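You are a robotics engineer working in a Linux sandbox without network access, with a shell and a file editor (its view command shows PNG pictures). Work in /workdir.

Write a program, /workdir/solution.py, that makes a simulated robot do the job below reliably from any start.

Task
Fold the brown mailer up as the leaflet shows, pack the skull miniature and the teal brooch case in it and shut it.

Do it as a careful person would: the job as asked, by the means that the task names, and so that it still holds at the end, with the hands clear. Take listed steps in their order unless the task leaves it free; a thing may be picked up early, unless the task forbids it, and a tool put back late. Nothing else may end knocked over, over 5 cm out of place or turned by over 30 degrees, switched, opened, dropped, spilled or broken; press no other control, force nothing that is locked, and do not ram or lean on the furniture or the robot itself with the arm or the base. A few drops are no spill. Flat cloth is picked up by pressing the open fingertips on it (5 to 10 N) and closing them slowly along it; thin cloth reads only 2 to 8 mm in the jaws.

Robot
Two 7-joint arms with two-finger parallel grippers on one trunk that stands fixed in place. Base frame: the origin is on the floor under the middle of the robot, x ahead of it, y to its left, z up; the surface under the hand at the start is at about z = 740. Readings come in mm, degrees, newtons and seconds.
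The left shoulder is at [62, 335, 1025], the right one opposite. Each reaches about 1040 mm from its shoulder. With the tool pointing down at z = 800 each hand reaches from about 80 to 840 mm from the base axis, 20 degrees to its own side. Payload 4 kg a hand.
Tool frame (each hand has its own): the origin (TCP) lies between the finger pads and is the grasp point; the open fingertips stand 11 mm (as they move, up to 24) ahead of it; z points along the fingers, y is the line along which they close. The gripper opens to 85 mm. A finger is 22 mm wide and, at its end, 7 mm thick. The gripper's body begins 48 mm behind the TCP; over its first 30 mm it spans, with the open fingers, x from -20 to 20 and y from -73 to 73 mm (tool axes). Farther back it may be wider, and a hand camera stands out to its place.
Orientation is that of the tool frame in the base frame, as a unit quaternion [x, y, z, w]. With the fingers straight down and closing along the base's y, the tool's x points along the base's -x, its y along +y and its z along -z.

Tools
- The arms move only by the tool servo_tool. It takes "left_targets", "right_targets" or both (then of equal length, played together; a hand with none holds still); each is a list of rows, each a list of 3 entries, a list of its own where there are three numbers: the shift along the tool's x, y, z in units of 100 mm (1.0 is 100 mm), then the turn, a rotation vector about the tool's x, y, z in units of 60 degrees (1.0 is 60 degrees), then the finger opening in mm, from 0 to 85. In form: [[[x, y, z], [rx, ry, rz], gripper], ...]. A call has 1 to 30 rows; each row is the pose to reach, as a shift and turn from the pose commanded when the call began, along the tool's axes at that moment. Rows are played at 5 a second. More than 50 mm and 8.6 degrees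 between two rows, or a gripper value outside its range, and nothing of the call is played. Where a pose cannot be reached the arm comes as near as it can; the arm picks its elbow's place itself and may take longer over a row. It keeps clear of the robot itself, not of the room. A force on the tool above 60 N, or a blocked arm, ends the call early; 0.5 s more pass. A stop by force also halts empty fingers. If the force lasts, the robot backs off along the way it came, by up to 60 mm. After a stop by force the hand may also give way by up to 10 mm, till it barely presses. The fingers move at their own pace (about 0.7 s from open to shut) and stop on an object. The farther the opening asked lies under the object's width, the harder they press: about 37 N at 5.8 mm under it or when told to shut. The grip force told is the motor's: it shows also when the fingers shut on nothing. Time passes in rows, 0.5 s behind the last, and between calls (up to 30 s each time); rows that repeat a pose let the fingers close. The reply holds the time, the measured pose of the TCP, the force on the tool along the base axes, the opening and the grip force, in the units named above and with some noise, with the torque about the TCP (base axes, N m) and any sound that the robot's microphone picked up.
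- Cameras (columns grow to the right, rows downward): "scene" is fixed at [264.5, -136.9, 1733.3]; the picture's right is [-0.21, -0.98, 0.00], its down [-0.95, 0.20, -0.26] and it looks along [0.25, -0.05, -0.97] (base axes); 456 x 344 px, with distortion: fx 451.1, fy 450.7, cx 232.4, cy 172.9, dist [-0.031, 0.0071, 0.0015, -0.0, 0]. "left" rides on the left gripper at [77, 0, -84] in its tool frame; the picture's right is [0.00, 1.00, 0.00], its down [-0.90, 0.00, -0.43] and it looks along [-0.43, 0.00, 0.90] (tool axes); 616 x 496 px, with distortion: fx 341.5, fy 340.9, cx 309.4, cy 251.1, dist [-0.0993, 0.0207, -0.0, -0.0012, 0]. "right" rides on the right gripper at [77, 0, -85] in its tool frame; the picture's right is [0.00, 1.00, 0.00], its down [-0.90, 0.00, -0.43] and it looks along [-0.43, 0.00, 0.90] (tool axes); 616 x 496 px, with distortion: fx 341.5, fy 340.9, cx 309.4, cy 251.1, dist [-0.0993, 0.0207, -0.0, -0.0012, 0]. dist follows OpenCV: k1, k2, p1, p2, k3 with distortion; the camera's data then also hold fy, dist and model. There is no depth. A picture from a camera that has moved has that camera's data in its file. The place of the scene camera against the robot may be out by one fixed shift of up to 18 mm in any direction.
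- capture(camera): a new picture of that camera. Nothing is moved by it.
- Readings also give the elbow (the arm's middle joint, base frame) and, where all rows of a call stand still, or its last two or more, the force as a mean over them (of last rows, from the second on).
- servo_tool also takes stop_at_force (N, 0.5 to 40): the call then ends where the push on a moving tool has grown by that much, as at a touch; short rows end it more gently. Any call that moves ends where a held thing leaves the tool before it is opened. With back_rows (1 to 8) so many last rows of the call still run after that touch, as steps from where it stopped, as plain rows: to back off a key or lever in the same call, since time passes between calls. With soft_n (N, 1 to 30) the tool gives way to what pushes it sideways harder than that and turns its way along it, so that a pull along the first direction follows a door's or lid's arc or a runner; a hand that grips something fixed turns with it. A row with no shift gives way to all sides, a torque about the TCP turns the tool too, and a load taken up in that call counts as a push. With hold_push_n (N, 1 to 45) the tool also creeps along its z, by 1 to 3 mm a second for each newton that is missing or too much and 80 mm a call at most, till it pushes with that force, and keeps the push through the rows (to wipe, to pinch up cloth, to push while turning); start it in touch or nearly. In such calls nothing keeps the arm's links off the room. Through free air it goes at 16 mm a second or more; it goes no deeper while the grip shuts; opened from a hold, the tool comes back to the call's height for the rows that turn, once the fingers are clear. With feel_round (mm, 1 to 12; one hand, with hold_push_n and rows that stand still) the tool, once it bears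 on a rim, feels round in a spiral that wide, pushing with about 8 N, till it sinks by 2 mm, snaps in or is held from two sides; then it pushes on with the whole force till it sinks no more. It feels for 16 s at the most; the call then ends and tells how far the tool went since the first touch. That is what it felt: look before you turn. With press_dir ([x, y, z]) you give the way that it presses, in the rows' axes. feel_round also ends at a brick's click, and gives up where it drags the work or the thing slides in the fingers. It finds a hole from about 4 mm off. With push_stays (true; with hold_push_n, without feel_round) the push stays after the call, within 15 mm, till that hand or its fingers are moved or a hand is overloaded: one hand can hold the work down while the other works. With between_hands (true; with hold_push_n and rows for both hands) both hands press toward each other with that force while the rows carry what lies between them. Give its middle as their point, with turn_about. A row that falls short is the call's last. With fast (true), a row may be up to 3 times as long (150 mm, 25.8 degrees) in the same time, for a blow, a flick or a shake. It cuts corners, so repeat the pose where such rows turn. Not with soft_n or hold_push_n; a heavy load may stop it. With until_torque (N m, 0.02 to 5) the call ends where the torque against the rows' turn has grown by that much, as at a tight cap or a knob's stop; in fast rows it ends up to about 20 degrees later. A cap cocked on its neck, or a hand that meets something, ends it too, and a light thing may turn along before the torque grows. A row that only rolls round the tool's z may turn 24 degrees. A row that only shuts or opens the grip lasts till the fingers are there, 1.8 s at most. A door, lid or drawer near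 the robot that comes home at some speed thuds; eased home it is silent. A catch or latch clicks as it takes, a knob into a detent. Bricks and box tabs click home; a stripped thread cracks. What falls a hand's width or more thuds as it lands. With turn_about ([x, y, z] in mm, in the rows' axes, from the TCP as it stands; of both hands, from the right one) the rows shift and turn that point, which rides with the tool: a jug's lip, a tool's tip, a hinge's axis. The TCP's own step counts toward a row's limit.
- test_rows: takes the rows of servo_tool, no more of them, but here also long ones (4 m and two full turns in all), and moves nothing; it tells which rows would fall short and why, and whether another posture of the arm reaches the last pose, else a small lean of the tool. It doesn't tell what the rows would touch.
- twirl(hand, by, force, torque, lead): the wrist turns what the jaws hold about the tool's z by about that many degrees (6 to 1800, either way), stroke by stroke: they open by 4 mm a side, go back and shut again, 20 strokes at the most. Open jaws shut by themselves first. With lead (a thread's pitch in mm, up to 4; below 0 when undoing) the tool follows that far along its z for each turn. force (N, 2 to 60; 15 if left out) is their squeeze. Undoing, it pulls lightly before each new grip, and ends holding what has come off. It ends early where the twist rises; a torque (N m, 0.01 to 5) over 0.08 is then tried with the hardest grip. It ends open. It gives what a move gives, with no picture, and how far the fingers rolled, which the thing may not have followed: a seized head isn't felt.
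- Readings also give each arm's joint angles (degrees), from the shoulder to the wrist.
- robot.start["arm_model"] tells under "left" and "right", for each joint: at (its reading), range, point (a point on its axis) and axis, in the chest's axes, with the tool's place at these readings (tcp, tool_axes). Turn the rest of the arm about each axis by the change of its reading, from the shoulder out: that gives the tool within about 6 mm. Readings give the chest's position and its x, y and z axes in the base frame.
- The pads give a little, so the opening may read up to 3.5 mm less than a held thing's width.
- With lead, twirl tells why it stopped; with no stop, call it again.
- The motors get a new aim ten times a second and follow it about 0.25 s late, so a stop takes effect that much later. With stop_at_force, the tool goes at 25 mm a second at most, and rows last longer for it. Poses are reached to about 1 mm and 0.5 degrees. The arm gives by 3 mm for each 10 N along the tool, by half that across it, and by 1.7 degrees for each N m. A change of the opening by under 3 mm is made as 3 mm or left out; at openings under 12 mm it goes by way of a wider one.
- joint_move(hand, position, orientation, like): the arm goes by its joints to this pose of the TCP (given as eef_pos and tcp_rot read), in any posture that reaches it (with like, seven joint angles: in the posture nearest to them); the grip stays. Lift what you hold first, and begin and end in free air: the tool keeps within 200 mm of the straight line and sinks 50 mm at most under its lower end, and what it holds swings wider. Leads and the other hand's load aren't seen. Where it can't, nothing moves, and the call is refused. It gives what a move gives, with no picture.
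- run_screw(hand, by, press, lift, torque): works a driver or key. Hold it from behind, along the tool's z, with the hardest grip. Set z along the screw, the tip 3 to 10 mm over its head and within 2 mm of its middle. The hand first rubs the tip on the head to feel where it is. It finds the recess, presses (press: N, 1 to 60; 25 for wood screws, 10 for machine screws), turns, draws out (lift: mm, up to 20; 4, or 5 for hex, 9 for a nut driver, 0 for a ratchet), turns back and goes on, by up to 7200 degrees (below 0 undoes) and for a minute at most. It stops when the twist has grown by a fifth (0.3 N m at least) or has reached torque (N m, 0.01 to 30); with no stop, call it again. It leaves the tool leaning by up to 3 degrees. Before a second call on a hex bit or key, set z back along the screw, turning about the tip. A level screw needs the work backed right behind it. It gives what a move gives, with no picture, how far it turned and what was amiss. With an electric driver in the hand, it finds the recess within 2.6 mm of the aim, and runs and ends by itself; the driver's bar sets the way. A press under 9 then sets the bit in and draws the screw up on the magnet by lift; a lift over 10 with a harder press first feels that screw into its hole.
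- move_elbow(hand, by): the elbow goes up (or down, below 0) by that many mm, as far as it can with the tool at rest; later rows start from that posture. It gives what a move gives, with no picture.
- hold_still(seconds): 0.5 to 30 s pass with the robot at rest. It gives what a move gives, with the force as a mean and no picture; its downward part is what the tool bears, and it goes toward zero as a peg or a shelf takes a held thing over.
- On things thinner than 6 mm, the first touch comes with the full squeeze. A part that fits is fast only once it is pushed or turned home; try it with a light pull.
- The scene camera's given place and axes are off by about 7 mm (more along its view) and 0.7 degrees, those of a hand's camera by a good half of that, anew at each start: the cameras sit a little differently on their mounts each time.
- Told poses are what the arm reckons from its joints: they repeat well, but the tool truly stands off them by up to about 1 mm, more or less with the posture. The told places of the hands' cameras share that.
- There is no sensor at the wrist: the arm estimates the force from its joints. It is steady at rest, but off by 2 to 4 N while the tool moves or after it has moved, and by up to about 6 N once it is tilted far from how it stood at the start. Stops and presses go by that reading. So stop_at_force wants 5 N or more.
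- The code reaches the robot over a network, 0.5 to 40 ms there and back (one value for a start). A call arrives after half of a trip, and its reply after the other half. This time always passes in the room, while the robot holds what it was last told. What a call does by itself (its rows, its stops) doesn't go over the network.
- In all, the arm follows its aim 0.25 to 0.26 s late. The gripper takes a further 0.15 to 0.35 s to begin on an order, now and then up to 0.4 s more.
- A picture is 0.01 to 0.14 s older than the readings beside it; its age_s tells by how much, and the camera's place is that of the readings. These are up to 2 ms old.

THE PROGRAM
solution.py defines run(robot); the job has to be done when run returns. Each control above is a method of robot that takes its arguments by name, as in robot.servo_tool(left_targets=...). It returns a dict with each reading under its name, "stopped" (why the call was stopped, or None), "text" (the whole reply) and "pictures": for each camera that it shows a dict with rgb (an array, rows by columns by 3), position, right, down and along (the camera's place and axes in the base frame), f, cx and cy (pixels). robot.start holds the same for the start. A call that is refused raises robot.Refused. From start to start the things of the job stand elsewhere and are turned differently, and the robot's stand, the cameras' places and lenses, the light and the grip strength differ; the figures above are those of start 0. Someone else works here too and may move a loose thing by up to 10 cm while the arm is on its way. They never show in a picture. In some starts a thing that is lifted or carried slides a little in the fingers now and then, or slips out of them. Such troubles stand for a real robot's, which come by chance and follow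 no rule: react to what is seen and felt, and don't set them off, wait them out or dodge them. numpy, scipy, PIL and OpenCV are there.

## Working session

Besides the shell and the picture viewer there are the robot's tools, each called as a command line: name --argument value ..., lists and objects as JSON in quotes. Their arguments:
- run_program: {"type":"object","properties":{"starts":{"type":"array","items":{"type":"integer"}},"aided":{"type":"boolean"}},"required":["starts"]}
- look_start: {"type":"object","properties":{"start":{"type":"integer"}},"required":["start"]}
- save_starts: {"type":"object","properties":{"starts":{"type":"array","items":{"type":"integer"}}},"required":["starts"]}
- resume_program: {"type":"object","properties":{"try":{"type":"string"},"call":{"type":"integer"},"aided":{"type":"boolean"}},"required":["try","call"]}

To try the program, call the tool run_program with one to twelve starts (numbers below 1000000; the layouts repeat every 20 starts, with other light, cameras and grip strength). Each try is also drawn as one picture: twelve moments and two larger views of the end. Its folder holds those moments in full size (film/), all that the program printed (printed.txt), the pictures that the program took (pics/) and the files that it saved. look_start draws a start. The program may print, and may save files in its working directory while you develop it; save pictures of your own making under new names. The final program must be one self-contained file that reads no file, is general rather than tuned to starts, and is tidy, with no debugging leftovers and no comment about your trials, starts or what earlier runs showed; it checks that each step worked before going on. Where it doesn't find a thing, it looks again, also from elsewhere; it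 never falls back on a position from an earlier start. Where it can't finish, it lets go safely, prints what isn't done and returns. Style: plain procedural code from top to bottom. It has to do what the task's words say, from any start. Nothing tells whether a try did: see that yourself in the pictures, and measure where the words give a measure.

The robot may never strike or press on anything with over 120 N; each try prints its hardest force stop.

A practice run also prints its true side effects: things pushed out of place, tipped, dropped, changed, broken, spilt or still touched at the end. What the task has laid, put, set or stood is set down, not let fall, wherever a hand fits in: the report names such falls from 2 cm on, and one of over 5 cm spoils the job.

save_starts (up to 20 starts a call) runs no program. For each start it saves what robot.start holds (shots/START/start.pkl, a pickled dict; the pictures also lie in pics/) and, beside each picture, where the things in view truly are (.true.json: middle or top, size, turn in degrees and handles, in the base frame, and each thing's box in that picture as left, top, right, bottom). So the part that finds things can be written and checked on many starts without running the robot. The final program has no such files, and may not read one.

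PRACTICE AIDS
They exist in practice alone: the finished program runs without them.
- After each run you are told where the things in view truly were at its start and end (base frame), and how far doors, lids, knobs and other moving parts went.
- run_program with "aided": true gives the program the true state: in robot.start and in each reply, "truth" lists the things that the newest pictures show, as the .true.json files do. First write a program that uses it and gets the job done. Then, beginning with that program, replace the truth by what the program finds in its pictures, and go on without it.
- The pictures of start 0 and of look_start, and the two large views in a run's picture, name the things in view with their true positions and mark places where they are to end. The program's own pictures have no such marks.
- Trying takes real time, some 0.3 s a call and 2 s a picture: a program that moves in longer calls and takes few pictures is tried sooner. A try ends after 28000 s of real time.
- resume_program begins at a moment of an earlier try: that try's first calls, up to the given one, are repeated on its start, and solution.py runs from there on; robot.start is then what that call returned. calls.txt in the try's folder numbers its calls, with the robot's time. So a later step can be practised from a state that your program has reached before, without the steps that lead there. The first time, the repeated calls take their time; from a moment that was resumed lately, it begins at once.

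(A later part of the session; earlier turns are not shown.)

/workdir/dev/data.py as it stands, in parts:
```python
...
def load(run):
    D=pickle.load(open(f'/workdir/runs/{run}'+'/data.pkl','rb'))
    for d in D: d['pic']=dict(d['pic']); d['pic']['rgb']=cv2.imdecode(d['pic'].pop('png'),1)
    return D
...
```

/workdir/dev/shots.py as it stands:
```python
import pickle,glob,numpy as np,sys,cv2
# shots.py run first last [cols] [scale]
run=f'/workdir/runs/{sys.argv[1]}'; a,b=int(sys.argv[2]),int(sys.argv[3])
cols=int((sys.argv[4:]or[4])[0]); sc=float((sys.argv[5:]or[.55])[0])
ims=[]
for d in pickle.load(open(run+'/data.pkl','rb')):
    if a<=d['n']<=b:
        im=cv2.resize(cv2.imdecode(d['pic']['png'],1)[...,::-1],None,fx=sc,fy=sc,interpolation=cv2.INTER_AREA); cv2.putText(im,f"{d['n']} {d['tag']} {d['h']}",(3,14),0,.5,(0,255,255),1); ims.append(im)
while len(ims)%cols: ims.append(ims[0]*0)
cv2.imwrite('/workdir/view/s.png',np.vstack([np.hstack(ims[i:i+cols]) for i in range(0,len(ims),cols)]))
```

```bash
cd /workdir; cat src/1_motion.py
```

```text
"""Fold the brown mailer, pack the skull miniature and the brooch case in it and shut it.

Lengths are in mm and angles in degrees. The mailer's own frame has its origin under the middle of
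the floor panel, u to the right, v toward the lid and w up. A pose is (TCP, tool axes, opening) in
the base frame.
"""
import re
from itertools import takewhile
from types import SimpleNamespace

import cv2
import numpy as np
from numpy import interp
from numpy.lib.stride_tricks import sliding_window_view
from scipy.optimize import least_squares
from scipy.spatial.transform import Rotation

U, V, UP = np.eye(3)
SIDE = {'left': -1, 'right': 1}
OTHER = {'left': 'right', 'right': 'left'}
SQUARE = -90.0      # turn of the mailer with its front wall toward the robot
WRIST = 310.0       # from the TCP back to the wrist joint
CARD = 2.8          # thickness of the card
DEPTH = 51.5        # from the middle of the floor to the front and back creases

S = SimpleNamespace()       # what is known of the robot and the work; see begin()


class Trouble(Exception):
    """A step did not work."""


# ---------------------------------------------------------------- geometry

def unit(vector):
    vector = np.array(vector, float)
    return vector / np.linalg.norm(vector)


def sin(angle):
    return np.sin(np.radians(angle))


def cos(angle):
    return np.cos(np.radians(angle))


def wrap(angle, period=360):
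    return (angle + period / 2) % period - period / 2


def span(first, last, step):
    return np.linspace(first, last, int(abs(last - first) / step) + 2)


def turn(axis, angle):
    x, y, z = axis
    cross = np.array([[0, -z, y], [z, 0, -x], [-y, x, 0]])
    return np.eye(3) + sin(angle) * cross + (1 - cos(angle)) * cross @ cross


def set_frame(x, y, yaw):
    """Say where the mailer's frame lies."""
    S.place = np.array([x, y, yaw], float)
    S.origin = np.array([x, y, S.table])
    S.axes = turn(UP, yaw)


def to_base(point):
    return S.origin + S.axes @ np.array(point, float)


def in_plan(place):
    """The u and v of a place in the base frame."""
    return (place[:2] - S.origin[:2]) @ S.axes[:2, :2]


def lean(du, dv):
    """Direction of the fingers when the hand leans toward u and v by these angles."""
    return unit([-np.tan(np.radians(du)), -np.tan(np.radians(dv)), -1])


def tool_axes(z, camera):
    y = unit(np.cross(z, camera))
    return np.column_stack([np.cross(y, unit(z)), y, unit(z)])


def tip_length(opening):
    """How far the fingertips stand ahead of the TCP."""
    return np.sqrt(57.5 ** 2 - (37 - (85.4 - opening) / 2) ** 2) - 33


def hand(point, z, camera, opening=0, offset=(0, 0, 0)):
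    """Pose with the middle of the fingertips (plus an offset in tool axes) at a point."""
    axes = S.axes @ tool_axes(z, camera)
    return to_base(point) - axes @ (np.array(offset) + tip_length(opening) * UP), axes, opening


def leading(point, z, camera, toward):
    """Pose with the edge of the shut fingertips that faces `toward` at a point."""
    way = tool_axes(z, camera).T @ toward
    offset = 11 * np.sign(way[0]) * U if abs(way[0]) > abs(way[1]) else 7 * np.sign(way[1]) * V
    return hand(point, z, camera, 0, offset)


def against(point, normal, z, camera):
    """Pose whose shut fingertips lie against a plane, on the side of its normal."""
    way = np.abs(tool_axes(z, camera).T @ normal)
    return hand(point + normal * (11 * way[0] + 7 * way[1]), z, camera)


def shifted(pose, by, opening=None):
    return pose[0] + S.axes @ np.array(by, float), pose[1], pose[2] if opening is None else opening


def turned(pose, point, axis, angle):
    rotation, middle = turn(S.axes @ axis, angle), to_base(point)
    return middle + rotation @ (pose[0] - middle), rotation @ pose[1], pose[2]


def step_count(a, b, mm, degrees):
    angle = np.degrees(Rotation.from_matrix(a[1].T @ b[1]).magnitude())
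    return max(1, int(np.ceil(max(np.linalg.norm(b[0] - a[0]) / mm, angle / degrees))))


def steps_between(a, b, count):
    twist = Rotation.from_matrix(a[1].T @ b[1]).as_rotvec()
    return [(a[0] + (b[0] - a[0]) * f, a[1] @ Rotation.from_rotvec(twist * f).as_matrix(),
             a[2] + (b[2] - a[2]) * f) for f in np.arange(1, count + 1) / count]


# ---------------------------------------------------------------- moving the arms

def measured(h):
    axes = Rotation.from_quat(S.reply[h + '_tcp_rot']).as_matrix()
    return np.array(S.reply[h + '_eef_pos'], float), axes, S.aim[h][2]


def fingertips(h):
    position, axes, _ = measured(h)
    return position + axes[:, 2] * tip_length(min(85, S.reply[h + '_opening']))


def play(rows, options):
    """One servo call. Keeps track of the commanded poses and of the clicks heard."""
    targets = {}
    for h, poses in rows.items():
        start, axes, _ = S.aim[h]
        targets[h + '_targets'] = [
            [(axes.T @ (p - start) / 100).tolist(),
             (Rotation.from_matrix(axes.T @ r).as_rotvec(degrees=True) / 60).tolist(),
             float(np.clip(g, 0, 85))] for p, r, g in poses]
    S.reply = S.robot.servo_tool(**targets, **options)
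    S.clicks += bool(re.search(r'heard:.*click', S.reply['text']))
    for h, poses in rows.items():
        # A held push shifts the commanded pose, which is known again only when the hand is off the work.
        pushed = S.pushing[h] or 'hold_push_n' in options
        S.pushing[h] = pushed and np.linalg.norm(poses[-1][0] - S.aim[h][0]) < 30
        S.aim[h] = poses[-1]
        if pushed or 'out of reach' in S.reply['text']:
            S.aim[h] = measured(h)
    if S.reply['stopped']:
        S.aim = {h: measured(h) for h in SIDE}


def move(ways, mm=40, degrees=8, loosely=False, **options):
    """Lead one or both hands through their waypoints. True if a touch that was asked for ended it."""
    last, rows = dict(S.aim), {h: [] for h in ways}
    for i in range(max(map(len, ways.values()))):
        goal = {h: way[min(i, len(way) - 1)] for h, way in ways.items()}
        count = max(step_count(last[h], goal[h], mm, degrees) for h in ways)
        for h in ways:
            rows[h] += steps_between(last[h], goal[h], count)
        last = goal
    total, done = len(rows[next(iter(ways))]), 0
    while done < total:
        end = done + 1
        while end < min(total, done + 30) and all(
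                Rotation.from_matrix(S.aim[h][1].T @ rows[h][end][1]).magnitude() < 2.8 for h in ways):
            end += 1
        play({h: rows[h][done:end] for h in ways}, options)
        stopped = str(S.reply['stopped'] or '')
        if 'held thing' in stopped:
            row = re.search(r'row (\d+)', S.reply['text'])
            done += max(0, int(row.group(1)) - 2) if row else 0
            return move({h: rows[h][done:] for h in ways}, mm, degrees, loosely, **options)
        if 'out of reach' in S.reply['text']:
            if loosely:
                return False
            raise Trouble('a pose is out of reach')
        if stopped and 'stop_at_force' in options:
            return True
        if stopped:
            raise Trouble('the arm was stopped: ' + stopped)
        done = end
    return False


def jaws(h, opening):
    move({h: [(*S.aim[h][:2], opening)] * 2})


def pressing_down(h, force):
    return dict(hold_push_n=force, press_dir=(S.aim[h][1].T @ -UP).tolist())


def hold_down(h, pose, force):
    """Feel down to what lies at the height of this pose, and keep pressing on it."""
    move({h: [shifted(pose, 7 * UP)]}, mm=25)
    if not move({h: [shifted(pose, -8 * UP)]}, mm=2, stop_at_force=6):
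        raise Trouble('the fingers found nothing to press on')
    move({h: [S.aim[h]] * 5}, push_stays=True, **pressing_down(h, force))
    if measured(h)[0][2] > pose[0][2] + 8:
        raise Trouble('the card does not lie flat under the fingers')


# ---------------------------------------------------------------- choosing the arm's posture

def forward(arm, joints):
    """Tool place, tool axes, and each joint's axis and point."""
    rotation, shift = np.eye(3), S.chest
    axes, points = np.empty((7, 3)), np.empty((7, 3))
    for i in range(7):
        axes[i], points[i] = rotation @ arm['axis'][i], rotation @ arm['point'][i] + shift
        rotation = rotation @ turn(unit(arm['axis'][i]), joints[i] - arm['at'][i])
        shift = points[i] - rotation @ arm['point'][i]
    return rotation @ arm['tcp'] + shift, rotation @ arm['tool_axes'].T, axes, points


def inverse(arm, pose, joints, swivel=None):
    """Joint angles near the given ones that reach a pose, and the elbow's place; else None."""
    for _ in range(25 if swivel is None else 60):
        position, rotation, axes, points = forward(arm, joints)
        error = np.r_[(pose[0] - position) / 300, Rotation.from_matrix(pose[1] @ rotation.T).as_rotvec()]
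        jacobian = np.vstack([np.cross(axes, position - points).T / 300, axes.T])
        if swivel is not None:
            jacobian = np.vstack([jacobian, np.eye(7)[2]])
            error = np.r_[error, np.radians(swivel - joints[2])]
        if error @ error < 1e-4:
            return joints, points[3]
        damped = jacobian @ jacobian.T + 1e-3 * np.eye(len(error))
        change = np.degrees(jacobian.T @ np.linalg.solve(damped, error))
        joints = joints + change * min(1, 25 / np.abs(change).max())
    return None


def merit(h, joints, path):
    """How well the arm follows a path from these joint angles: 20 is best, under 0 it fails."""
    arm, last = S.arms[h], path[0]
    limit = min(-400, S.lane - 470) if h == 'right' else -np.inf
    worst = 20
    for a, b in zip(path, path[1:]):
        for pose in steps_between(a, b, step_count(a, b, 25, 7)):
            if step_count(last, pose, 20, 6) == 1:
                continue
            last, found = pose, inverse(arm, pose, joints)
            if found is None:
                return -np.inf
            joints, elbow = found
            room = np.minimum(joints - arm['range'][:, 0], arm['range'][:, 1] - joints).min()
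            worst = min(worst, room, 12 + (elbow[1] - limit) / 3, 12 + (560 - elbow[1]) / 5,
                        12 + (elbow[2] - 1130) / 5, 12 + (np.hypot(*elbow[:2]) - 130) / 6)
    return worst


def postures(h, pose):
    """The different sets of joint angles, elbow up, that reach a pose."""
    found = []
    for swivel in (-45, -30, -15, 0, 15, 30, 45):
        for wrist in ((0, 60), (90, 60), (-90, 60), (0, -60)):
            result = inverse(S.arms[h], pose, np.array([20., 45, swivel, 85, *wrist, 0]), swivel)
            if result is not None:
                joints = wrap(result[0])
                if joints[1] > 0 and all(np.abs(joints - other).max() > 3 for other in found):
                    found.append(joints)
    return found


def raised(pose):
    """The pose, lifted over everything that stands at the work."""
    return np.r_[pose[0][:2], max(pose[0][2], S.table + S.headroom)], pose[1], pose[2]


def waiting_pose(h, axes, opening):
    """The hand, so turned, high up on its own side of the work."""
    wrist = np.array([450, S.lane - SIDE[h] * 290, S.table + 560])
    return wrist + WRIST * axes[:, 2], axes, opening


def withdraw(h):
    """Take a free hand up and out to its own side, as far as the arm goes with ease."""
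    here, (place, axes, opening) = raised(S.aim[h]), waiting_pose(h, *S.aim[h][1:])
    if np.linalg.norm(place - S.aim[h][0]) > 5:
        joints = np.array(S.reply[h + '_joint angles'])
        goals = [(place + f * (here[0] - place) * (1, 1, 0), axes, opening) for f in (0, 0.25, 0.5, 0.75)]
        goal = max(goals, key=lambda g: min(3, merit(h, joints, [S.aim[h], here, g])))
        move({h: [here, goal]}, mm=48, loosely=True)


def easiest(h, poses):
    """The first of these poses that the arm reaches with ease as it stands, else the least hard."""
    joints = np.array(S.reply[h + '_joint angles'])
    return max(poses, key=lambda pose: min(13, merit(h, joints, [S.aim[h], raised(S.aim[h]), raised(pose), pose])))


def approach(h, path):
    """Bring a free hand to a path's start, from above, in a posture that can follow all of it."""
    now, above = np.array(S.reply[h + '_joint angles']), raised(path[0])
    here = raised(S.aim[h])
    routes = [[here, above]]
    if step_count(here, above, np.inf, 100) > 1:
        routes += [[here, (here[0], turn(UP, roll) @ here[1], here[2]), above] for roll in (110, -110)]
    direct, route = max(((merit(h, now, [S.aim[h]] + r + path), r) for r in routes), key=lambda m: m[0])
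    if direct < 12:
        waiting = waiting_pose(h, above[1], S.aim[h][2])
        choices = [(min(15, merit(h, q, [waiting, above] + path)) - 0.012 * np.abs(q - now).max(), q)
                   for q in postures(h, waiting)]
        best, posture = max(choices, key=lambda m: m[0], default=(-np.inf, None))
        if max(best, direct) < -10:
            raise Trouble('the arm has no posture for the next step')
        if best > direct + 2:
            withdraw(h)
            change_posture(h, waiting, posture)
            route = [above]
    move({h: route + path[:1]}, mm=48)


def change_posture(h, pose, joints):
    """Go to other joint angles in stages so short that the elbow has no reason to swing out."""
    now = np.array(S.reply[h + '_joint angles'])
    stages = np.linspace(now, joints, int(np.abs(joints - now)[:6].max() / 65) + 2)[1:-1]
    stages[:, 5] = np.copysign(np.maximum(np.abs(stages[:, 5]), 15), stages[:, 5])
    for goal, like in [(forward(S.arms[h], q), q) for q in stages] + [(pose, joints)]:
        for _ in range(3):
            try:
                S.reply = S.robot.joint_move(hand=h, position=goal[0].tolist(), like=like.tolist(),
                                             orientation=Rotation.from_matrix(goal[1]).as_quat().tolist())
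            except S.robot.Refused:
                continue
            S.aim[h] = measured(h)
            if 'held thing' not in str(S.reply['stopped']):
                break
        if S.reply['stopped']:
            break
    if step_count(S.aim[h], pose, 5, 3) > 1:
        raise Trouble('the arm did not reach its posture')
    S.aim[h] = pose
```

```bash
cd /workdir; python dev/calls.py 076_start30916 28 66; cat src/4_job.py
```

```text
28 make room for the mailer servo 44.0 r[6] [ 553.4 -273.6  870.4] F[-1. -1. -2.] g85.1  
29 make room for the mailer servo 44.7 r[1] [ 553.6 -273.7  870.6] F[-1. -1. -2.] g85.1  
31 make room for the mailer servo 45.7 r[2] [ 553.1 -274.   810.9] F[-1.  1.  1.] g85.1  
33 make room for the mailer servo 47.1 r[1] [ 549.2 -276.3  788.8] F[-2.  0. -1.] g72.4  
34 make room for the mailer servo 48.5 r[1] [ 549.5 -276.6  767.6] F[-1. -0.  0.] g72.4 {'stop_at_force': 10} 
35 make room for the mailer servo 50.1 r[2] [ 549.5 -276.7  767.5] F[-1. -0.  0.] g0.0  
36 make room for the mailer servo 51.9 r[2] [ 549.5 -276.7  767.5] F[-1. -0.  0.] g85.1  
37 make room for the mailer servo 52.6 r[1] [ 550.  -276.6  793.3] F[-1. -1. -2.] g85.1  
38 make room for the mailer servo 54.9 r[9] [ 537.9 -227.5 1030.2] F[ 1.  2. -0.] g85.1  
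40 make room for the mailer servo 56.9 r[6] [ 548.1 -348.6 1030.1] F[ 1. -1. -0.] g85.1  
42 make room for the mailer servo 60.0 r[6] [ 470.3 -328.   870.9] F[-1.  0. -0.] g85.1  
43 make room for the mailer servo 60.7 r[1] [ 470.5 -327.9  871. ] F[-0.  0. -0.] g85.1  
45 make room for the mailer servo 61.8 r[2] [ 469.8 -328.7  810.3] F[-1. -0. -1.] g85.1  
47 make room for the mailer servo 63.1 r[1] [ 468.8 -328.4  788.6] F[-1. -0.  1.] g72.4  
48 make room for the mailer servo 64.5 r[1] [ 468.6 -328.4  767.4] F[ 0. -0. -0.] g72.4 {'stop_at_force': 10} 
49 make room for the mailer servo 66.3 r[2] [ 468.4 -328.4  767.5] F[-0. -0. -0.] g50.0  
50 make room for the mailer servo 67.0 r[1] [ 469.1 -328.4  793. ] F[ 1.  1. -1.] g50.0  
51 make room for the mailer servo 69.5 r[6] [ 483.7 -458.6  794.2] F[-0.  1. -1.] g50.0  STOP
52 make room for the mailer servo 70.4 l[2] [ 477.1  195.1 1008.8] F[1. 0. 1.] g85.1  
53 make room for the mailer servo 71.5 l[3] [ 478.2  216.  1065.6] F[ 1.  1. -1.] g85.1  
54 make room for the mailer servo 72.6 l[3] [ 449.9  150.6 1008. ] F[1. 2. 2.] g85.1  
56 make room for the mailer servo 74.9 r[9] [ 484.1 -458.8  768.1] F[-1.  0.  2.] g50.0 {'stop_at_force': 12} 
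57 make room for the mailer servo 76.2 r[2] [ 484.  -458.8  768.1] F[-1.  0.  1.] g56.8  
58 make room for the mailer servo 77.1 r[2] [ 478.4 -458.1  797.1] F[-1. -0. -3.] g56.8  
59 make room for the mailer servo 78.4 r[2] [ 478.1 -457.9  797.3] F[-1.  0. -2.] g76.8  
60 make room for the mailer servo 79.5 r[3] [ 467.9 -456.7  856.6] F[ 1.  1. -0.] g76.8  
61 make room for the mailer servo 81.0 r[5] [ 504.1 -328.5  995. ] F[-1. -1. -0.] g76.8  
62 make room for the mailer servo 82.8 l[6] [596.3 119.1 990. ] F[-1.  0.  2.] g85.1  
64 make room for the mailer servo 84.5 r[5] [ 538.5 -227.9 1029.2] F[0. 0. 0.] g85.1  
66 make room for the mailer servo 86.0 r[5] [ 548.1 -347.8 1030.3] F[-0.  1.  1.] g85.1  


# ---------------------------------------------------------------- looking

def look(h, pose):
    if step_count(S.aim[h], pose, 1, 1) > 1:
        approach(h, [pose])
    return analyse(h, S.robot.capture(camera=h)['pictures'][h])


def look_pose(h, shift):
    """Beside and above the mailer, with the camera about where it is already."""
    s = SIDE[h]
    v, tilt, camera = (-35, -10, V) if S.aim[h][1][0, 0] > 0.5 else (10, 0, -V)
    point = np.array([140 * s, v, 240]) + np.multiply(shift, (s, 1, 1))
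    return easiest(h, [hand(point, lean(20 * s, tilt), turn(UP, roll) @ camera, 85) for roll in (0, 20, -20)])


def inspect(hands, *creases):
    """Find the mailer's place anew, and tell how far these creases are folded."""
    views = []
    for shift in ((0, 0, 0), (10, -40, 50), (50, 20, 30)):
        views += [look(h, look_pose(h, shift)) for h in hands]
        if locate(views, creases):
            return np.array([S.angles[name] for name in creases])
    raise Trouble('the mailer is not to be seen')


def survey():
    """Look at the flat blank from all round. That also tells how the cameras sit on the hands."""
    for _ in range(3):
        views = []
        for h, s in SIDE.items():
            poses = [hand((0, 0, 240), lean(0, -25), V, 85), hand((60 * s, 50, 200), lean(15 * s, -5), V, 85),
                     hand((0, 10, 220), -UP, -s * U, 85), hand((60 * s, 0, 150), -UP, -V, 85),
                     hand((110 * s, 20, 240), lean(20 * s, 0), -V, 85)]
            approach(h, poses)
            views += [look(h, pose) for pose in poses]
            if h == 'left':
                withdraw(h)
        guess = search(views[::3], np.arange(-180, 180, 5), 500)
        place, agreeing = fit_outline(views, guess, PANELS, calibrate=True)
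        if agreeing > 400:
            set_frame(*place[:2], wrap(place[2]))
            measure_table(views)
            return True
        S.mount = {h: np.zeros(6) for h in SIDE}
        set_frame(S.place[0], np.clip(guess[1], -150, 150), SQUARE)
        withdraw('right')
    return False


def find_items(names):
    """Look over the table on the right for these items and note their places. Returns the views."""
    views, S.items = [], {}
    for x, y in ((0, -230), (10, -350), (-40, -120), (50, -420), (0, 60)):
        poses = [(np.array([S.edge + 120 + x, S.lane + y - 3 * tilt, S.table + 290]),
                  turn(UP, SQUARE + roll) @ tool_axes(lean(tilt, 0), -V), 85)
                 for roll in (0, 25, -25, 50, -50) for tilt in (-12, 12)]
        views.append(look('right', easiest('right', poses)))
        if len(views) > 1:
            for name in set(names) - set(S.items):
                place = find_item(views, name, (S.edge + 130, S.lane + y), 260)
                if place is not None:
                    S.items[name] = place
            if len(S.items) == len(names):
                break
    return views


# ---------------------------------------------------------------- handling the items

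def item_pose(name, place, w, opening, tilt=0):
    """The right hand across an item's width, with its fingertips w over the table."""
    axes = turn(UP, place[2]) @ turn(V, tilt) @ tool_axes(lean(0, -10), -V)
    return np.r_[place[:2], S.table + w] - axes[:, 2] * tip_length(ITEMS[name].width), axes, opening


def finger_room(name, place):
    """How far the fingers would be from the other item and the mailer's flaps, with the item at this place."""
    fingers = place[:2] + np.outer((1, -1), (cos(place[2]), sin(place[2]))) * (ITEMS[name].width / 2 + 15)
    things = [(other, np.array([ITEMS[key].width, ITEMS[key].length]) / 2)
              for key, other in S.items.items() if key != name] + [(S.place, (140, 75))]
    beyond = [np.abs((fingers - middle[:2]) @ turn(UP, middle[2])[:2, :2]) - half for middle, half in things]
    return np.linalg.norm(np.maximum(beyond, 0), axis=2).min()


def grip_place(name):
    """The item's place with a turn that is easy for the wrist and leaves room for the fingers."""
    place = S.items[name]
    yaws = SQUARE + wrap(place[2] - SQUARE + np.array([0, ITEMS[name].period]), 180)
    return max((np.r_[place[:2], yaw] for yaw in yaws),
               key=lambda grip: min(25, finger_room(name, grip)) - abs(grip[2] - SQUARE) / 10)


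def freer_spot(name, place):
    spots = [place + (60 * cos(a), 60 * sin(a), 0) for a in range(180, 361, 30)]
    return max(spots, key=lambda s: min(40, finger_room(name, s)) - 0.3 * abs(s[0] - S.edge - 115))


def drag(name, place, spot, height=ITEM_HEIGHT):
    """Slide an item with a fingertip on its top."""
    top, end = (item_pose(name, (*where[:2], SQUARE), height + 3, 0) for where in (place, spot))
    approach('right', [shifted(top, 80 * UP), top, end])
    hold_down('right', top, 8)
    move({'right': [(np.r_[end[0][:2], S.aim['right'][0][2]], *end[1:])]}, mm=5, **pressing_down('right', 8))
    move({'right': [shifted(S.aim['right'], 80 * UP)]})


def holds(name):
    return abs(S.reply['right_opening'] - ITEMS[name].width) < 5 and S.aim['right'][2] == 0


def still_holds(name):
    if not holds(name):
        print(f'The {name} slipped from the fingers.')
    return holds(name)


def pick_up(name, onward):
    """Take an item, looking at it again on the way down. False if it is gone, hemmed in or not gripped."""
    width, place = ITEMS[name].width, grip_place(name)
    if finger_room(name, place) < 12:
        drag(name, place, freer_spot(name, place))
        return False
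    approach('right', [item_pose(name, place, w, 85) for w in (110, 7, 35)] + onward)
    for w in (110, 50):
        move({'right': [item_pose(name, place, w, 85)]})
        found = find_item([look('right', S.aim['right'])], name, place[:2], 30, 0.65, shaded=True)
        if found is not None:
            change = wrap(found - place, np.array([360, 360, ITEMS[name].period]))
            place = place + change * (0.5 if np.abs(change).max() < 10 else 1)
        elif np.linalg.norm(place[:2] - S.lost_at) > 10:
            S.lost_at = place[:2]
            return False
    move({'right': [item_pose(name, place, 28, width + 22)]})
    if not move({'right': [item_pose(name, place, 7, width + 22)]}, stop_at_force=10):
        jaws('right', 0)
    gripped = holds(name)
    if not gripped:
        print(f'The fingers missed the {name}.')
        jaws('right', 85)
    move({'right': [item_pose(name, place, 32, S.aim['right'][2])]})
    return gripped and still_holds(name)


def set_down(name, pose, gap):
    """Lower the held item until it touches or reaches this pose, and draw the fingers off it."""
    move({'right': [pose]}, mm=3, stop_at_force=12)
    jaws('right', ITEMS[name].width + gap)
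    position, axes, opening = S.aim['right']
    move({'right': [(position - 30 * axes[:, 2], axes, opening)]}, mm=20)


def parking_spot(name, views):
    """The nearest roomy place on the table that is out of the way of the folding."""
    points = map_points(4)
    room = 4 * cv2.distanceTransform(cv2.medianBlur(free_table(views), 7), cv2.DIST_L2, 5)
    for key, other in S.items.items():
        distance = np.linalg.norm(points[..., :2] - other[:2], axis=2)
        room = np.minimum(room, distance - 45) if key != name else np.where(distance < 45, np.maximum(room, 30), room)
    x, beyond = points[..., 0] - S.edge, S.lane - points[..., 1]
    barred = (np.abs(x - 115) > 55) | (beyond < 345)
    score = np.minimum(room, 70) - 0.1 * beyond - 0.02 * np.abs(x - 110) - 1e3 * barred
    return np.r_[points[np.unravel_index(score.argmax(), score.shape)][:2], SQUARE]


def clear_the_way():
    """Put aside any item that lies where the blank or the right hand will come."""
    for _ in range(8):
        views = find_items(ITEMS)
        if len(S.items) < len(ITEMS):
            raise Trouble('not found: the ' + ', the '.join(set(ITEMS) - set(S.items)))
        name = max(S.items, key=lambda key: S.items[key][1])
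        if S.items[name][1] < S.lane - 310:
            return True
        spot = parking_spot(name, views)
        way = [item_pose(name, spot, w, 0) for w in (32, 14, 7)]
        if pick_up(name, way):
            move({'right': way[:2]})
            if still_holds(name):
                set_down(name, way[2], 22)
    raise Trouble('the items are in the way')


def look_inside(name):
    """The item's place and the height of its top, if it lies in the mailer; else None."""
    for u in (20, -10, 50):
        view = look('right', hand((u, -10, 160), lean(u / 4, -5), -V, 85))
        for height, score in ((CARD + ITEM_HEIGHT, 0.65), (CARD + 2 * ITEM_HEIGHT, 1.1)):
            place = find_item([view], name, S.place[:2], 55, score, height)
            if place is not None:
                return place, height
    return None


def lies_outside(name):
    """True if the item is seen on the table beside the mailer."""
    find_items([key for key in ITEMS if key not in S.packed])
    inspect(['left'])
    return name in S.items and (np.abs(in_plan(S.items[name])) > (80, DEPTH)).any()


def carry_in(name):
    """Take an item from the table and lay it in the free half of the mailer. False if it did not get there."""
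    def over(u, w, tilt):
        return item_pose(name, np.r_[to_base((u, 3, 0))[:2], S.place[2]], w, 0, tilt)

    berth = ITEMS[name].berth
    for taken in S.packed.values():
        berth = np.copysign(berth, -taken)
    tilt = -12 * np.sign(berth)
    way = [over(215, 32, 0), over(150, 88, 0), over(berth / 2, 88, tilt)]
    way_down = [over(berth, 45, tilt), over(berth, 26, tilt)]
    if not pick_up(name, way + way_down):
        return False
    room_to_turn = shifted(S.aim['right'], max(0, 215 - in_plan(S.aim['right'][0])[0]) * U)
    move({'right': [room_to_turn] + way})
    blocked = holds(name) and move({'right': way_down}, mm=5, stop_at_force=20)
    arrived = still_holds(name) and not blocked
    if arrived:
        set_down(name, over(berth, 15, tilt), 7)
    move({'right': [shifted(way[-1], 12 * UP, S.aim['right'][2])]}, mm=20)
    if holds(name):
        move({'right': way[::-1]})
        set_down(name, over(215, 7, 0), 22)
    return arrived


def settle(name, place, height):
    """Slide a packed item clear of where the lid's flaps come down. True if it lay so already."""
    half = np.abs(turn(UP, place[2] - S.place[2])[:2, :2]) @ (ITEMS[name].width / 2, ITEMS[name].length / 2)
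    now = in_plan(place)
    wanted = np.clip(now, half - (48, 38), (48, 53) - half)
    if not set(S.packed) - {name}:      # the first item leaves one half free
        wanted[0] = np.copysign(48 - half[0], now[0])
    S.packed[name] = wanted[0]
    if np.abs(wanted - now).max() < 5:
        return True
    inset = np.clip(now, -30, 30) - now
    drag(name, to_base((*now + inset, 0)), to_base((*wanted + inset, 0)), height)
    return False


# ---------------------------------------------------------------- the steps, each with its check

def expect(**folds):
    """Say how the creases should now stand; the pictures are read with that in mind."""
    for ending, angle in folds.items():
        S.angles.update({name: angle for name in PANELS if name.endswith(ending.replace('_', ' '))})


def bring_to_edge():
    goal = np.array([S.edge + 46, S.lane, SQUARE])
    for _ in range(8):
        if (np.abs(wrap(S.place - goal)) < (12, 15, 4)).all():
            return True
        slide_blank(*plan_slide(goal))
        withdraw('right')
        inspect(['left'])
    return False


def fold_back_wall():
    if S.angles['back wall'] < 20:
        if not bring_to_edge():
            return False
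        start_back_wall()
        expect(back_wall=39)
    hold_flap()
    if inspect(['left'], 'back wall')[0] < 20:
        raise Trouble('the back wall stayed flat')
    crease_back_wall()
    expect(back_wall=91, back_ear=-39)
    return inspect(['left'], 'back wall')[0] > 75


def fold_front_wall():
    crease_front_wall()
    expect(front_wall=89, front_ear=-30)
    return inspect(['right', 'left'], 'front wall', 'back wall')[0] > 72


def draw_from_edge():
    goal = np.array([S.edge + 92, S.lane, SQUARE])
    push_back(goal)
    inspect(['left'])
    return (np.abs(wrap(S.place - goal)) < (15, 25, 6)).all()


def tuck_ears(h):
    if h == 'right':
        release_front()
        clear_the_way()
        inspect(['left', 'right'])
    hold_front(OTHER[h])
    fold_ears(h)
    expect(back_wall=81, **{h + '_front_ear': 86, h + '_back_ear': 83})
    return inspect([h], 'back wall', h + ' front ear', h + ' back ear')[1:].min() > 70


def stand_back_wall():
    hold_front('left')
    raise_back_wall('right')
    expect(back_wall=90)
    return inspect(['right'], 'back wall')[0] > 83


def lock_side(h):
    outer, top, inner = (f'{h} {part}' for part in ('outer wall', 'wall top', 'inner wall'))
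    hold_front(OTHER[h])
    roll_side(h, creased=S.angles[top] > 0)
    S.angles.update({outer: 90, top: 94, inner: 85})
    if seat_tab(h):
        S.clicked.add(h)
    if h == 'left':
        release_front()
    wall = inspect(['left', 'right'] if h == 'left' else [h], outer)[0]
    if wall < 6:
        S.angles.update({outer: 0, top: 0, inner: 0})
        raise Trouble('the side flap stayed flat')
    return h in S.clicked and wall > 65


def pack(name):
    S.packed.pop(name, None)
    if lies_outside(name) and not carry_in(name):
        return False
    for _ in range(3):
        inspect(['right', 'left'])
        seen = look_inside(name)
        if seen is None or settle(name, *seen):
            break
    return seen is not None


def bend_lid_flaps():
    hold_front('left')
    crease_wing('right')
    release_front()
    crease_tuck_flap('left')
    crease_wing('left')
    release_wing('right')
    release_wing('left')
    expect(wing=102, tuck_flap=48)
    return inspect(['left', 'right'], 'lid', 'tuck flap')[1] > 25


def shut():
    hold_side('right')
    inspect(['left'])
    down = shut_lid('left')
    move({'right': [shifted(S.aim['right'], 25 * UP), shifted(S.aim['right'], (25, 0, 50))]})
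    expect(lid=90, tuck_flap=88)
    lid, flap = inspect(['left', 'right'], 'lid', 'tuck flap')
    return down and lid > 85 and flap > 70


def let_go():
    """Open both hands a little and take them off the work."""
    for h in SIDE:
        try:
            for name in filter(holds, ITEMS if h == 'right' else ()):
                set_down(name, shifted(S.aim[h], (S.table + 7 - fingertips(h)[2]) * UP), 7)
            jaws(h, min(85, S.reply[h + '_opening'] + 20))
            position, axes, opening = S.aim[h]
            move({h: [(position - 60 * axes[:, 2], axes, opening)]}, mm=20, loosely=True)
            withdraw(h)
        except (Trouble, S.robot.Refused) as trouble:
            print(f'The {h} hand is not clear: {trouble}')
    S.holder = None


def attempt(what, step, arguments, tries):
    """Do a step until it is seen to have worked."""
    for count in range(tries):
        if count:
            print(f'Once more: {what}.')
        try:
            if step(*arguments):
                return True
        except (Trouble, S.robot.Refused) as trouble:
            print(f'Trouble: {trouble}')
            let_go()
            try:
                inspect(['left'])
            except (Trouble, S.robot.Refused):
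                pass
    return False


def begin(robot):
    start = robot.start
    S.robot, S.reply, S.clicks = robot, start, 0
    S.chest = np.array(start['chest position'], float)
    S.arms = {h: {key: np.array(start['arm_model'][h][key], float)
                  for key in ('axis', 'point', 'at', 'range', 'tcp', 'tool_axes')} for h in SIDE}
    S.aim = {h: (None, None, min(85, start[h + '_opening'])) for h in SIDE}
    S.aim = {h: measured(h) for h in SIDE}      # the poses last commanded
    S.pushing = dict.fromkeys(SIDE, False)
    S.holder = None                             # the hand that pinches the front wall
    S.mount = {h: np.zeros(6) for h in SIDE}    # how far each camera sits off its given place
    S.tints = {h: [] for h in SIDE}             # the table's colour in each camera's pictures
    S.table, S.headroom = 740.0, 130            # the table's height, and a safe height over it
    S.edge, S.lane = None, 30.0                 # x of the table's edge and y of the work, measured in the survey
    S.angles = dict.fromkeys(PANELS, 0)         # how far each crease is folded
    S.clicked = set()                           # the sides whose tab was heard to go home
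    S.items, S.packed = {}, {}                  # the items' places on the table, and their u in the mailer
    S.lost_at = np.zeros(2)                     # where a close look last missed an item
    set_frame(540, S.lane, SQUARE)              # the survey first looks straight ahead


STEPS = [('find the mailer', survey, (), 2),
         ('make room for the mailer', clear_the_way, (), 2),
         ('fold the back wall', fold_back_wall, (), 3),
         ('fold the front wall', fold_front_wall, (), 3),
         ('draw the mailer from the edge', draw_from_edge, (), 3),
         ('fold the left ears', tuck_ears, ('left',), 3),
         ('fold the right ears', tuck_ears, ('right',), 3),
         ('stand the back wall upright', stand_back_wall, (), 3),
         ('lock the right side', lock_side, ('right',), 5),
         ('lock the left side', lock_side, ('left',), 5),
         *((f'pack the {name}', pack, (name,), 8) for name in ITEMS),
         ('bend the flaps of the lid', bend_lid_flaps, (), 3),
         ('shut the lid', shut, (), 3)]


def run(robot):
    begin(robot)
    for i, step in enumerate(STEPS):
        if not attempt(*step):
            let_go()
            print('Not done: ' + ', '.join(what for what, *_ in STEPS[i:]) + '.')
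            return
    print('The mailer is folded, packed and shut.')
```

```bash
cd /workdir; cat src/2b_items.py; cat dev/calls.py
```

```text
# ---------------------------------------------------------------- seeing the items

ITEM_HEIGHT = 17
ITEMS = {'teal brooch case': SimpleNamespace(width=45, length=45, period=90, berth=-27),
         'skull miniature': SimpleNamespace(width=50, length=75, period=180, berth=33)}


def match_item(view, name, middle, yaw, reach, step, height, shaded):
    """Best fit of an item's top, so turned: a light rectangle with a red heart or a brown skull."""
    def mean(layer, size):
        return cv2.blur(layer, tuple(2 * int(mm / step / 2) + 1 for mm in size[::-1]))

    ticks = np.arange(-reach - 60, reach + 60, step)
    local = np.dstack([*np.meshgrid(ticks, ticks, indexing='ij'), np.full((len(ticks),) * 2, height)])
    grid = placed((*middle, yaw), local)
    pixels = project(view, grid)
    light, warm, red = (sample(layer, pixels, -3) for layer in (view.light, view.warm, view.red))
    size, sides = np.array([ITEMS[name].width, ITEMS[name].length]), []
    for axis, rise in enumerate(np.gradient(cv2.GaussianBlur(light, (0, 0), 1 / step), step)):
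        edge = mean(rise / (np.abs(rise) + 0.04), 0.85 * size * (np.arange(2) != axis))
        sides += [s * np.roll(edge, s * round(size[axis] / 2 / step), axis) for s in (1, -1)]
    emblem = mean(light, size - 4) - mean(light, size * 0.45)
    if name == 'teal brooch case':
        likeness = ramp(mean(red, size * 0.4) - mean(red, size - 4), 0, 0.25)
    else:
        likeness = ramp(emblem, 0, 0.2) * ramp(mean(warm, size - 4), -0.1, 0.2) * ramp(mean(red, size * 0.4), 0.3, 0.2)
    outline = 2 * np.mean(sides, 0) if shaded else np.mean(sides, 0) + np.min(sides, 0)
    score = outline * likeness * (np.abs(local[..., :2]).max(2) <= reach)
    cell = np.unravel_index(score.argmax(), score.shape)
    return score[cell], np.r_[grid[cell][:2], yaw]


def find_item(views, name, middle, reach, least=0.9, height=ITEM_HEIGHT, shaded=False):
    """An item's place (x, y, turn of its short side) near a point, or None. In shade a side may not show."""
    def best(view, middle, yaws, reach, step):
        matches = [match_item(view, name, middle, yaw, reach, step, height, shaded) for yaw in yaws]
        return max(matches, key=lambda match: match[0])

    fits = []
    for view in views:
        _, place = best(view, middle, np.arange(0, ITEMS[name].period, 6), reach, 2.5)
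        fits.append(best(view, place[:2], place[2] + np.arange(-5, 6), 4, 0.5))
    score, place = max(fits, key=lambda fit: fit[0])
    return place if score > least else None
import pickle,glob,numpy as np,sys
np.set_printoptions(precision=1,suppress=True,linewidth=200)
run=f'/workdir/runs/{sys.argv[1]}'
C=pickle.load(open(run+'/calls.pkl','rb')); a,b=int(sys.argv[2]),int(sys.argv[3])
for n,tag,name,kw,r in C:
    if a<=n<=b:
        hs=[h for h in('left','right') if h+'_targets' in kw or kw.get('hand')==h]
        o=' '.join(f"{h[0]}[{len(kw.get(h+'_targets',[]))}] {np.array(r[h+'_eef_pos'])} F{np.array(r[h+'_contact_force']).round()} g{r[h+'_opening']}" for h in hs)
        print(n,tag,name[:5],r['t'],o,{k:v for k,v in kw.items() if k in('stop_at_force','hold_push_n')} or '', 'STOP' if r['stopped'] else '')
```

```bash
cd /workdir; python - <<'E'
import pickle,numpy as np
np.set_printoptions(precision=1,suppress=True,linewidth=200)
C=pickle.load(open('runs/076_start30916/calls.pkl','rb'))
for n,tag,name,kw,r in C:
    if 20<=n<=66:
        print(n,name[:5],np.array(r['right_eef_pos']),'elbow',np.array(r['right_elbow']),np.array(r['right_joint angles']))
E
python dev/shots.py 076_start30916 25 56 3 0.7; ls runs/076_start30916 | head -30
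```

```text
20 servo [539.9 -30.1 900.6] elbow [ 339.1 -242.  1327.9] [ 18.7  44.3 -25.9  72.2  19.4  67.5 134.6]
22 servo [560.1 -84.2 989.9] elbow [ 310.  -362.1 1362. ] [ -5.6  37.4 -38.7  75.8   4.7  64.7 153.4]
24 servo [ 537.7 -227.9 1030.2] elbow [ 273.8 -325.2 1387. ] [  2.9  30.9 -28.3  72.8  24.8  85.9 148.4]
26 servo [ 548.4 -348.2 1030.5] elbow [ 274.9 -365.  1385.1] [ -7.8  31.4 -21.7  70.4  20.8  87.7 141. ]
28 servo [ 553.4 -273.6  870.4] elbow [ 290.1 -331.  1376.9] [  1.1  33.3 -15.3  98.4  23.5  45.6 110.7]
29 servo [ 553.6 -273.7  870.6] elbow [ 290.1 -331.  1376.9] [  1.   33.3 -15.3  98.4  23.4  45.5 110.8]
31 servo [ 553.1 -274.   810.9] elbow [ 323.  -321.9 1353. ] [  3.   38.9 -12.5 101.7  27.1  36.9 106.6]
33 servo [ 549.2 -276.3  788.8] elbow [ 334.2 -319.  1344. ] [  3.5  40.9 -11.4 103.3  28.7  33.4 105.3]
34 servo [ 549.5 -276.6  767.6] elbow [ 346.9 -313.9 1331.9] [  4.3  43.2 -10.  103.8  30.   30.5 103.9]
35 servo [ 549.5 -276.7  767.5] elbow [ 346.9 -313.9 1331.9] [  4.3  43.2 -10.  103.9  30.   30.4 103.8]
36 servo [ 549.5 -276.7  767.5] elbow [ 346.9 -313.9 1331.9] [  4.3  43.2 -10.  103.9  30.   30.4 103.8]
37 servo [ 550.  -276.6  793.3] elbow [ 332.1 -320.9 1346.1] [  3.   40.5 -11.9 103.1  28.7  34.  105.4]
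38 servo [ 537.9 -227.5 1030.2] elbow [ 272.9 -323.9 1388.1] [  3.2  30.9 -27.9  72.8  24.6  85.9 148.3]
40 servo [ 548.1 -348.6 1030.1] elbow [ 273.9 -364.9 1385.1] [ -7.7  31.3 -21.3  70.5  20.6  87.5 141.2]
42 servo [ 470.3 -328.   870.9] elbow [ 238.1 -410.9 1397.1] [-22.5  28.2 -38.1 115.1  38.9  41.9 101.4]
43 servo [ 470.5 -327.9  871. ] elbow [ 238.1 -410.9 1397.1] [-22.5  28.3 -38.2 115.1  38.9  41.9 101.4]
45 servo [ 469.8 -328.7  810.3] elbow [ 285.1 -402.2 1373. ] [-16.4  34.5 -30.2 118.9  48.6  32.8  91.7]
47 servo [ 468.8 -328.4  788.6] elbow [ 301.  -395.1 1363.9] [-13.8  36.8 -26.7 120.1  52.7  29.1  88. ]
48 servo [ 468.6 -328.4  767.4] elbow [ 318.2 -386.  1352.9] [-11.   39.1 -22.8 120.8  56.8  25.7  83.8]
49 servo [ 468.4 -328.4  767.5] elbow [ 316.9 -386.2 1353.1] [-11.   39.1 -22.8 120.9  56.8  25.7  83.8]
50 servo [ 469.1 -328.4  793. ] elbow [ 298. -397. 1365.] [-14.4  36.3 -27.5 119.8  51.9  29.9  88.9]
51 servo [ 483.7 -458.6  794.2] elbow [ 237.1 -581.9 1310.8] [-53.4  47.8 -53.2 115.3  64.6  39.  138.7]
52 servo [ 483.7 -458.5  794. ] elbow [ 237.1 -581.9 1310.8] [-53.4  47.8 -53.2 115.3  64.7  39.  138.7]
53 servo [ 483.7 -458.5  794. ] elbow [ 237.1 -581.9 1310.8] [-53.4  47.8 -53.2 115.2  64.7  39.  138.7]
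54 servo [ 483.7 -458.6  794.1] elbow [ 237.1 -581.9 1310.8] [-53.4  47.8 -53.2 115.2  64.7  39.  138.7]
56 servo [ 484.1 -458.8  768.1] elbow [ 254.2 -583.1 1298.9] [-51.2  50.  -49.2 116.   69.5  35.7 134.6]
57 servo [ 484.  -458.8  768.1] elbow [ 254.2 -583.1 1298.9] [-51.1  50.  -49.2 116.   69.5  35.8 134.6]
58 servo [ 478.4 -458.1  797.1] elbow [ 232.1 -579.9 1315.9] [-53.9  46.9 -53.3 116.2  64.3  38.5 138.7]
59 servo [ 478.1 -457.9  797.3] elbow [ 232.1 -579.9 1315.9] [-54.   46.9 -53.3 116.2  64.2  38.5 138.8]
60 servo [ 467.9 -456.7  856.6] elbow [ 188. -571. 1345.] [-60.2  41.2 -62.  115.   54.2  44.9 146.8]
61 servo [ 504.1 -328.5  995. ] elbow [ 199.  -490.1 1387.9] [-46.3  31.  -71.8  98.9  37.7  65.3 143.7]
62 servo [ 504.2 -328.6  994.8] elbow [ 198.9 -491.  1388.1] [-46.5  31.1 -71.9  99.   37.7  65.1 143.8]
64 servo [ 538.5 -227.9 1029.2] elbow [ 318.3 -384.9 1352.7] [-10.3  39.6 -58.6  72.   41.7  94.2 135.8]
66 servo [ 548.1 -347.8 1030.3] elbow [ 284.  -451.8 1359. ] [-26.5  38.1 -60.7  75.5  42.9  90.9 148.1]
calls.pkl
calls.txt
data.pkl
film
film.png
log.txt
pics
printed.txt
solution.py
state_0.pkl
state_123.pkl
state_147.pkl
state_156.pkl
state_168.pkl
state_194.pkl
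state_200.pkl
state_215.pkl
state_23.pkl
state_239.pkl
state_267.pkl
state_324.pkl
state_352.pkl
state_67.pkl
```

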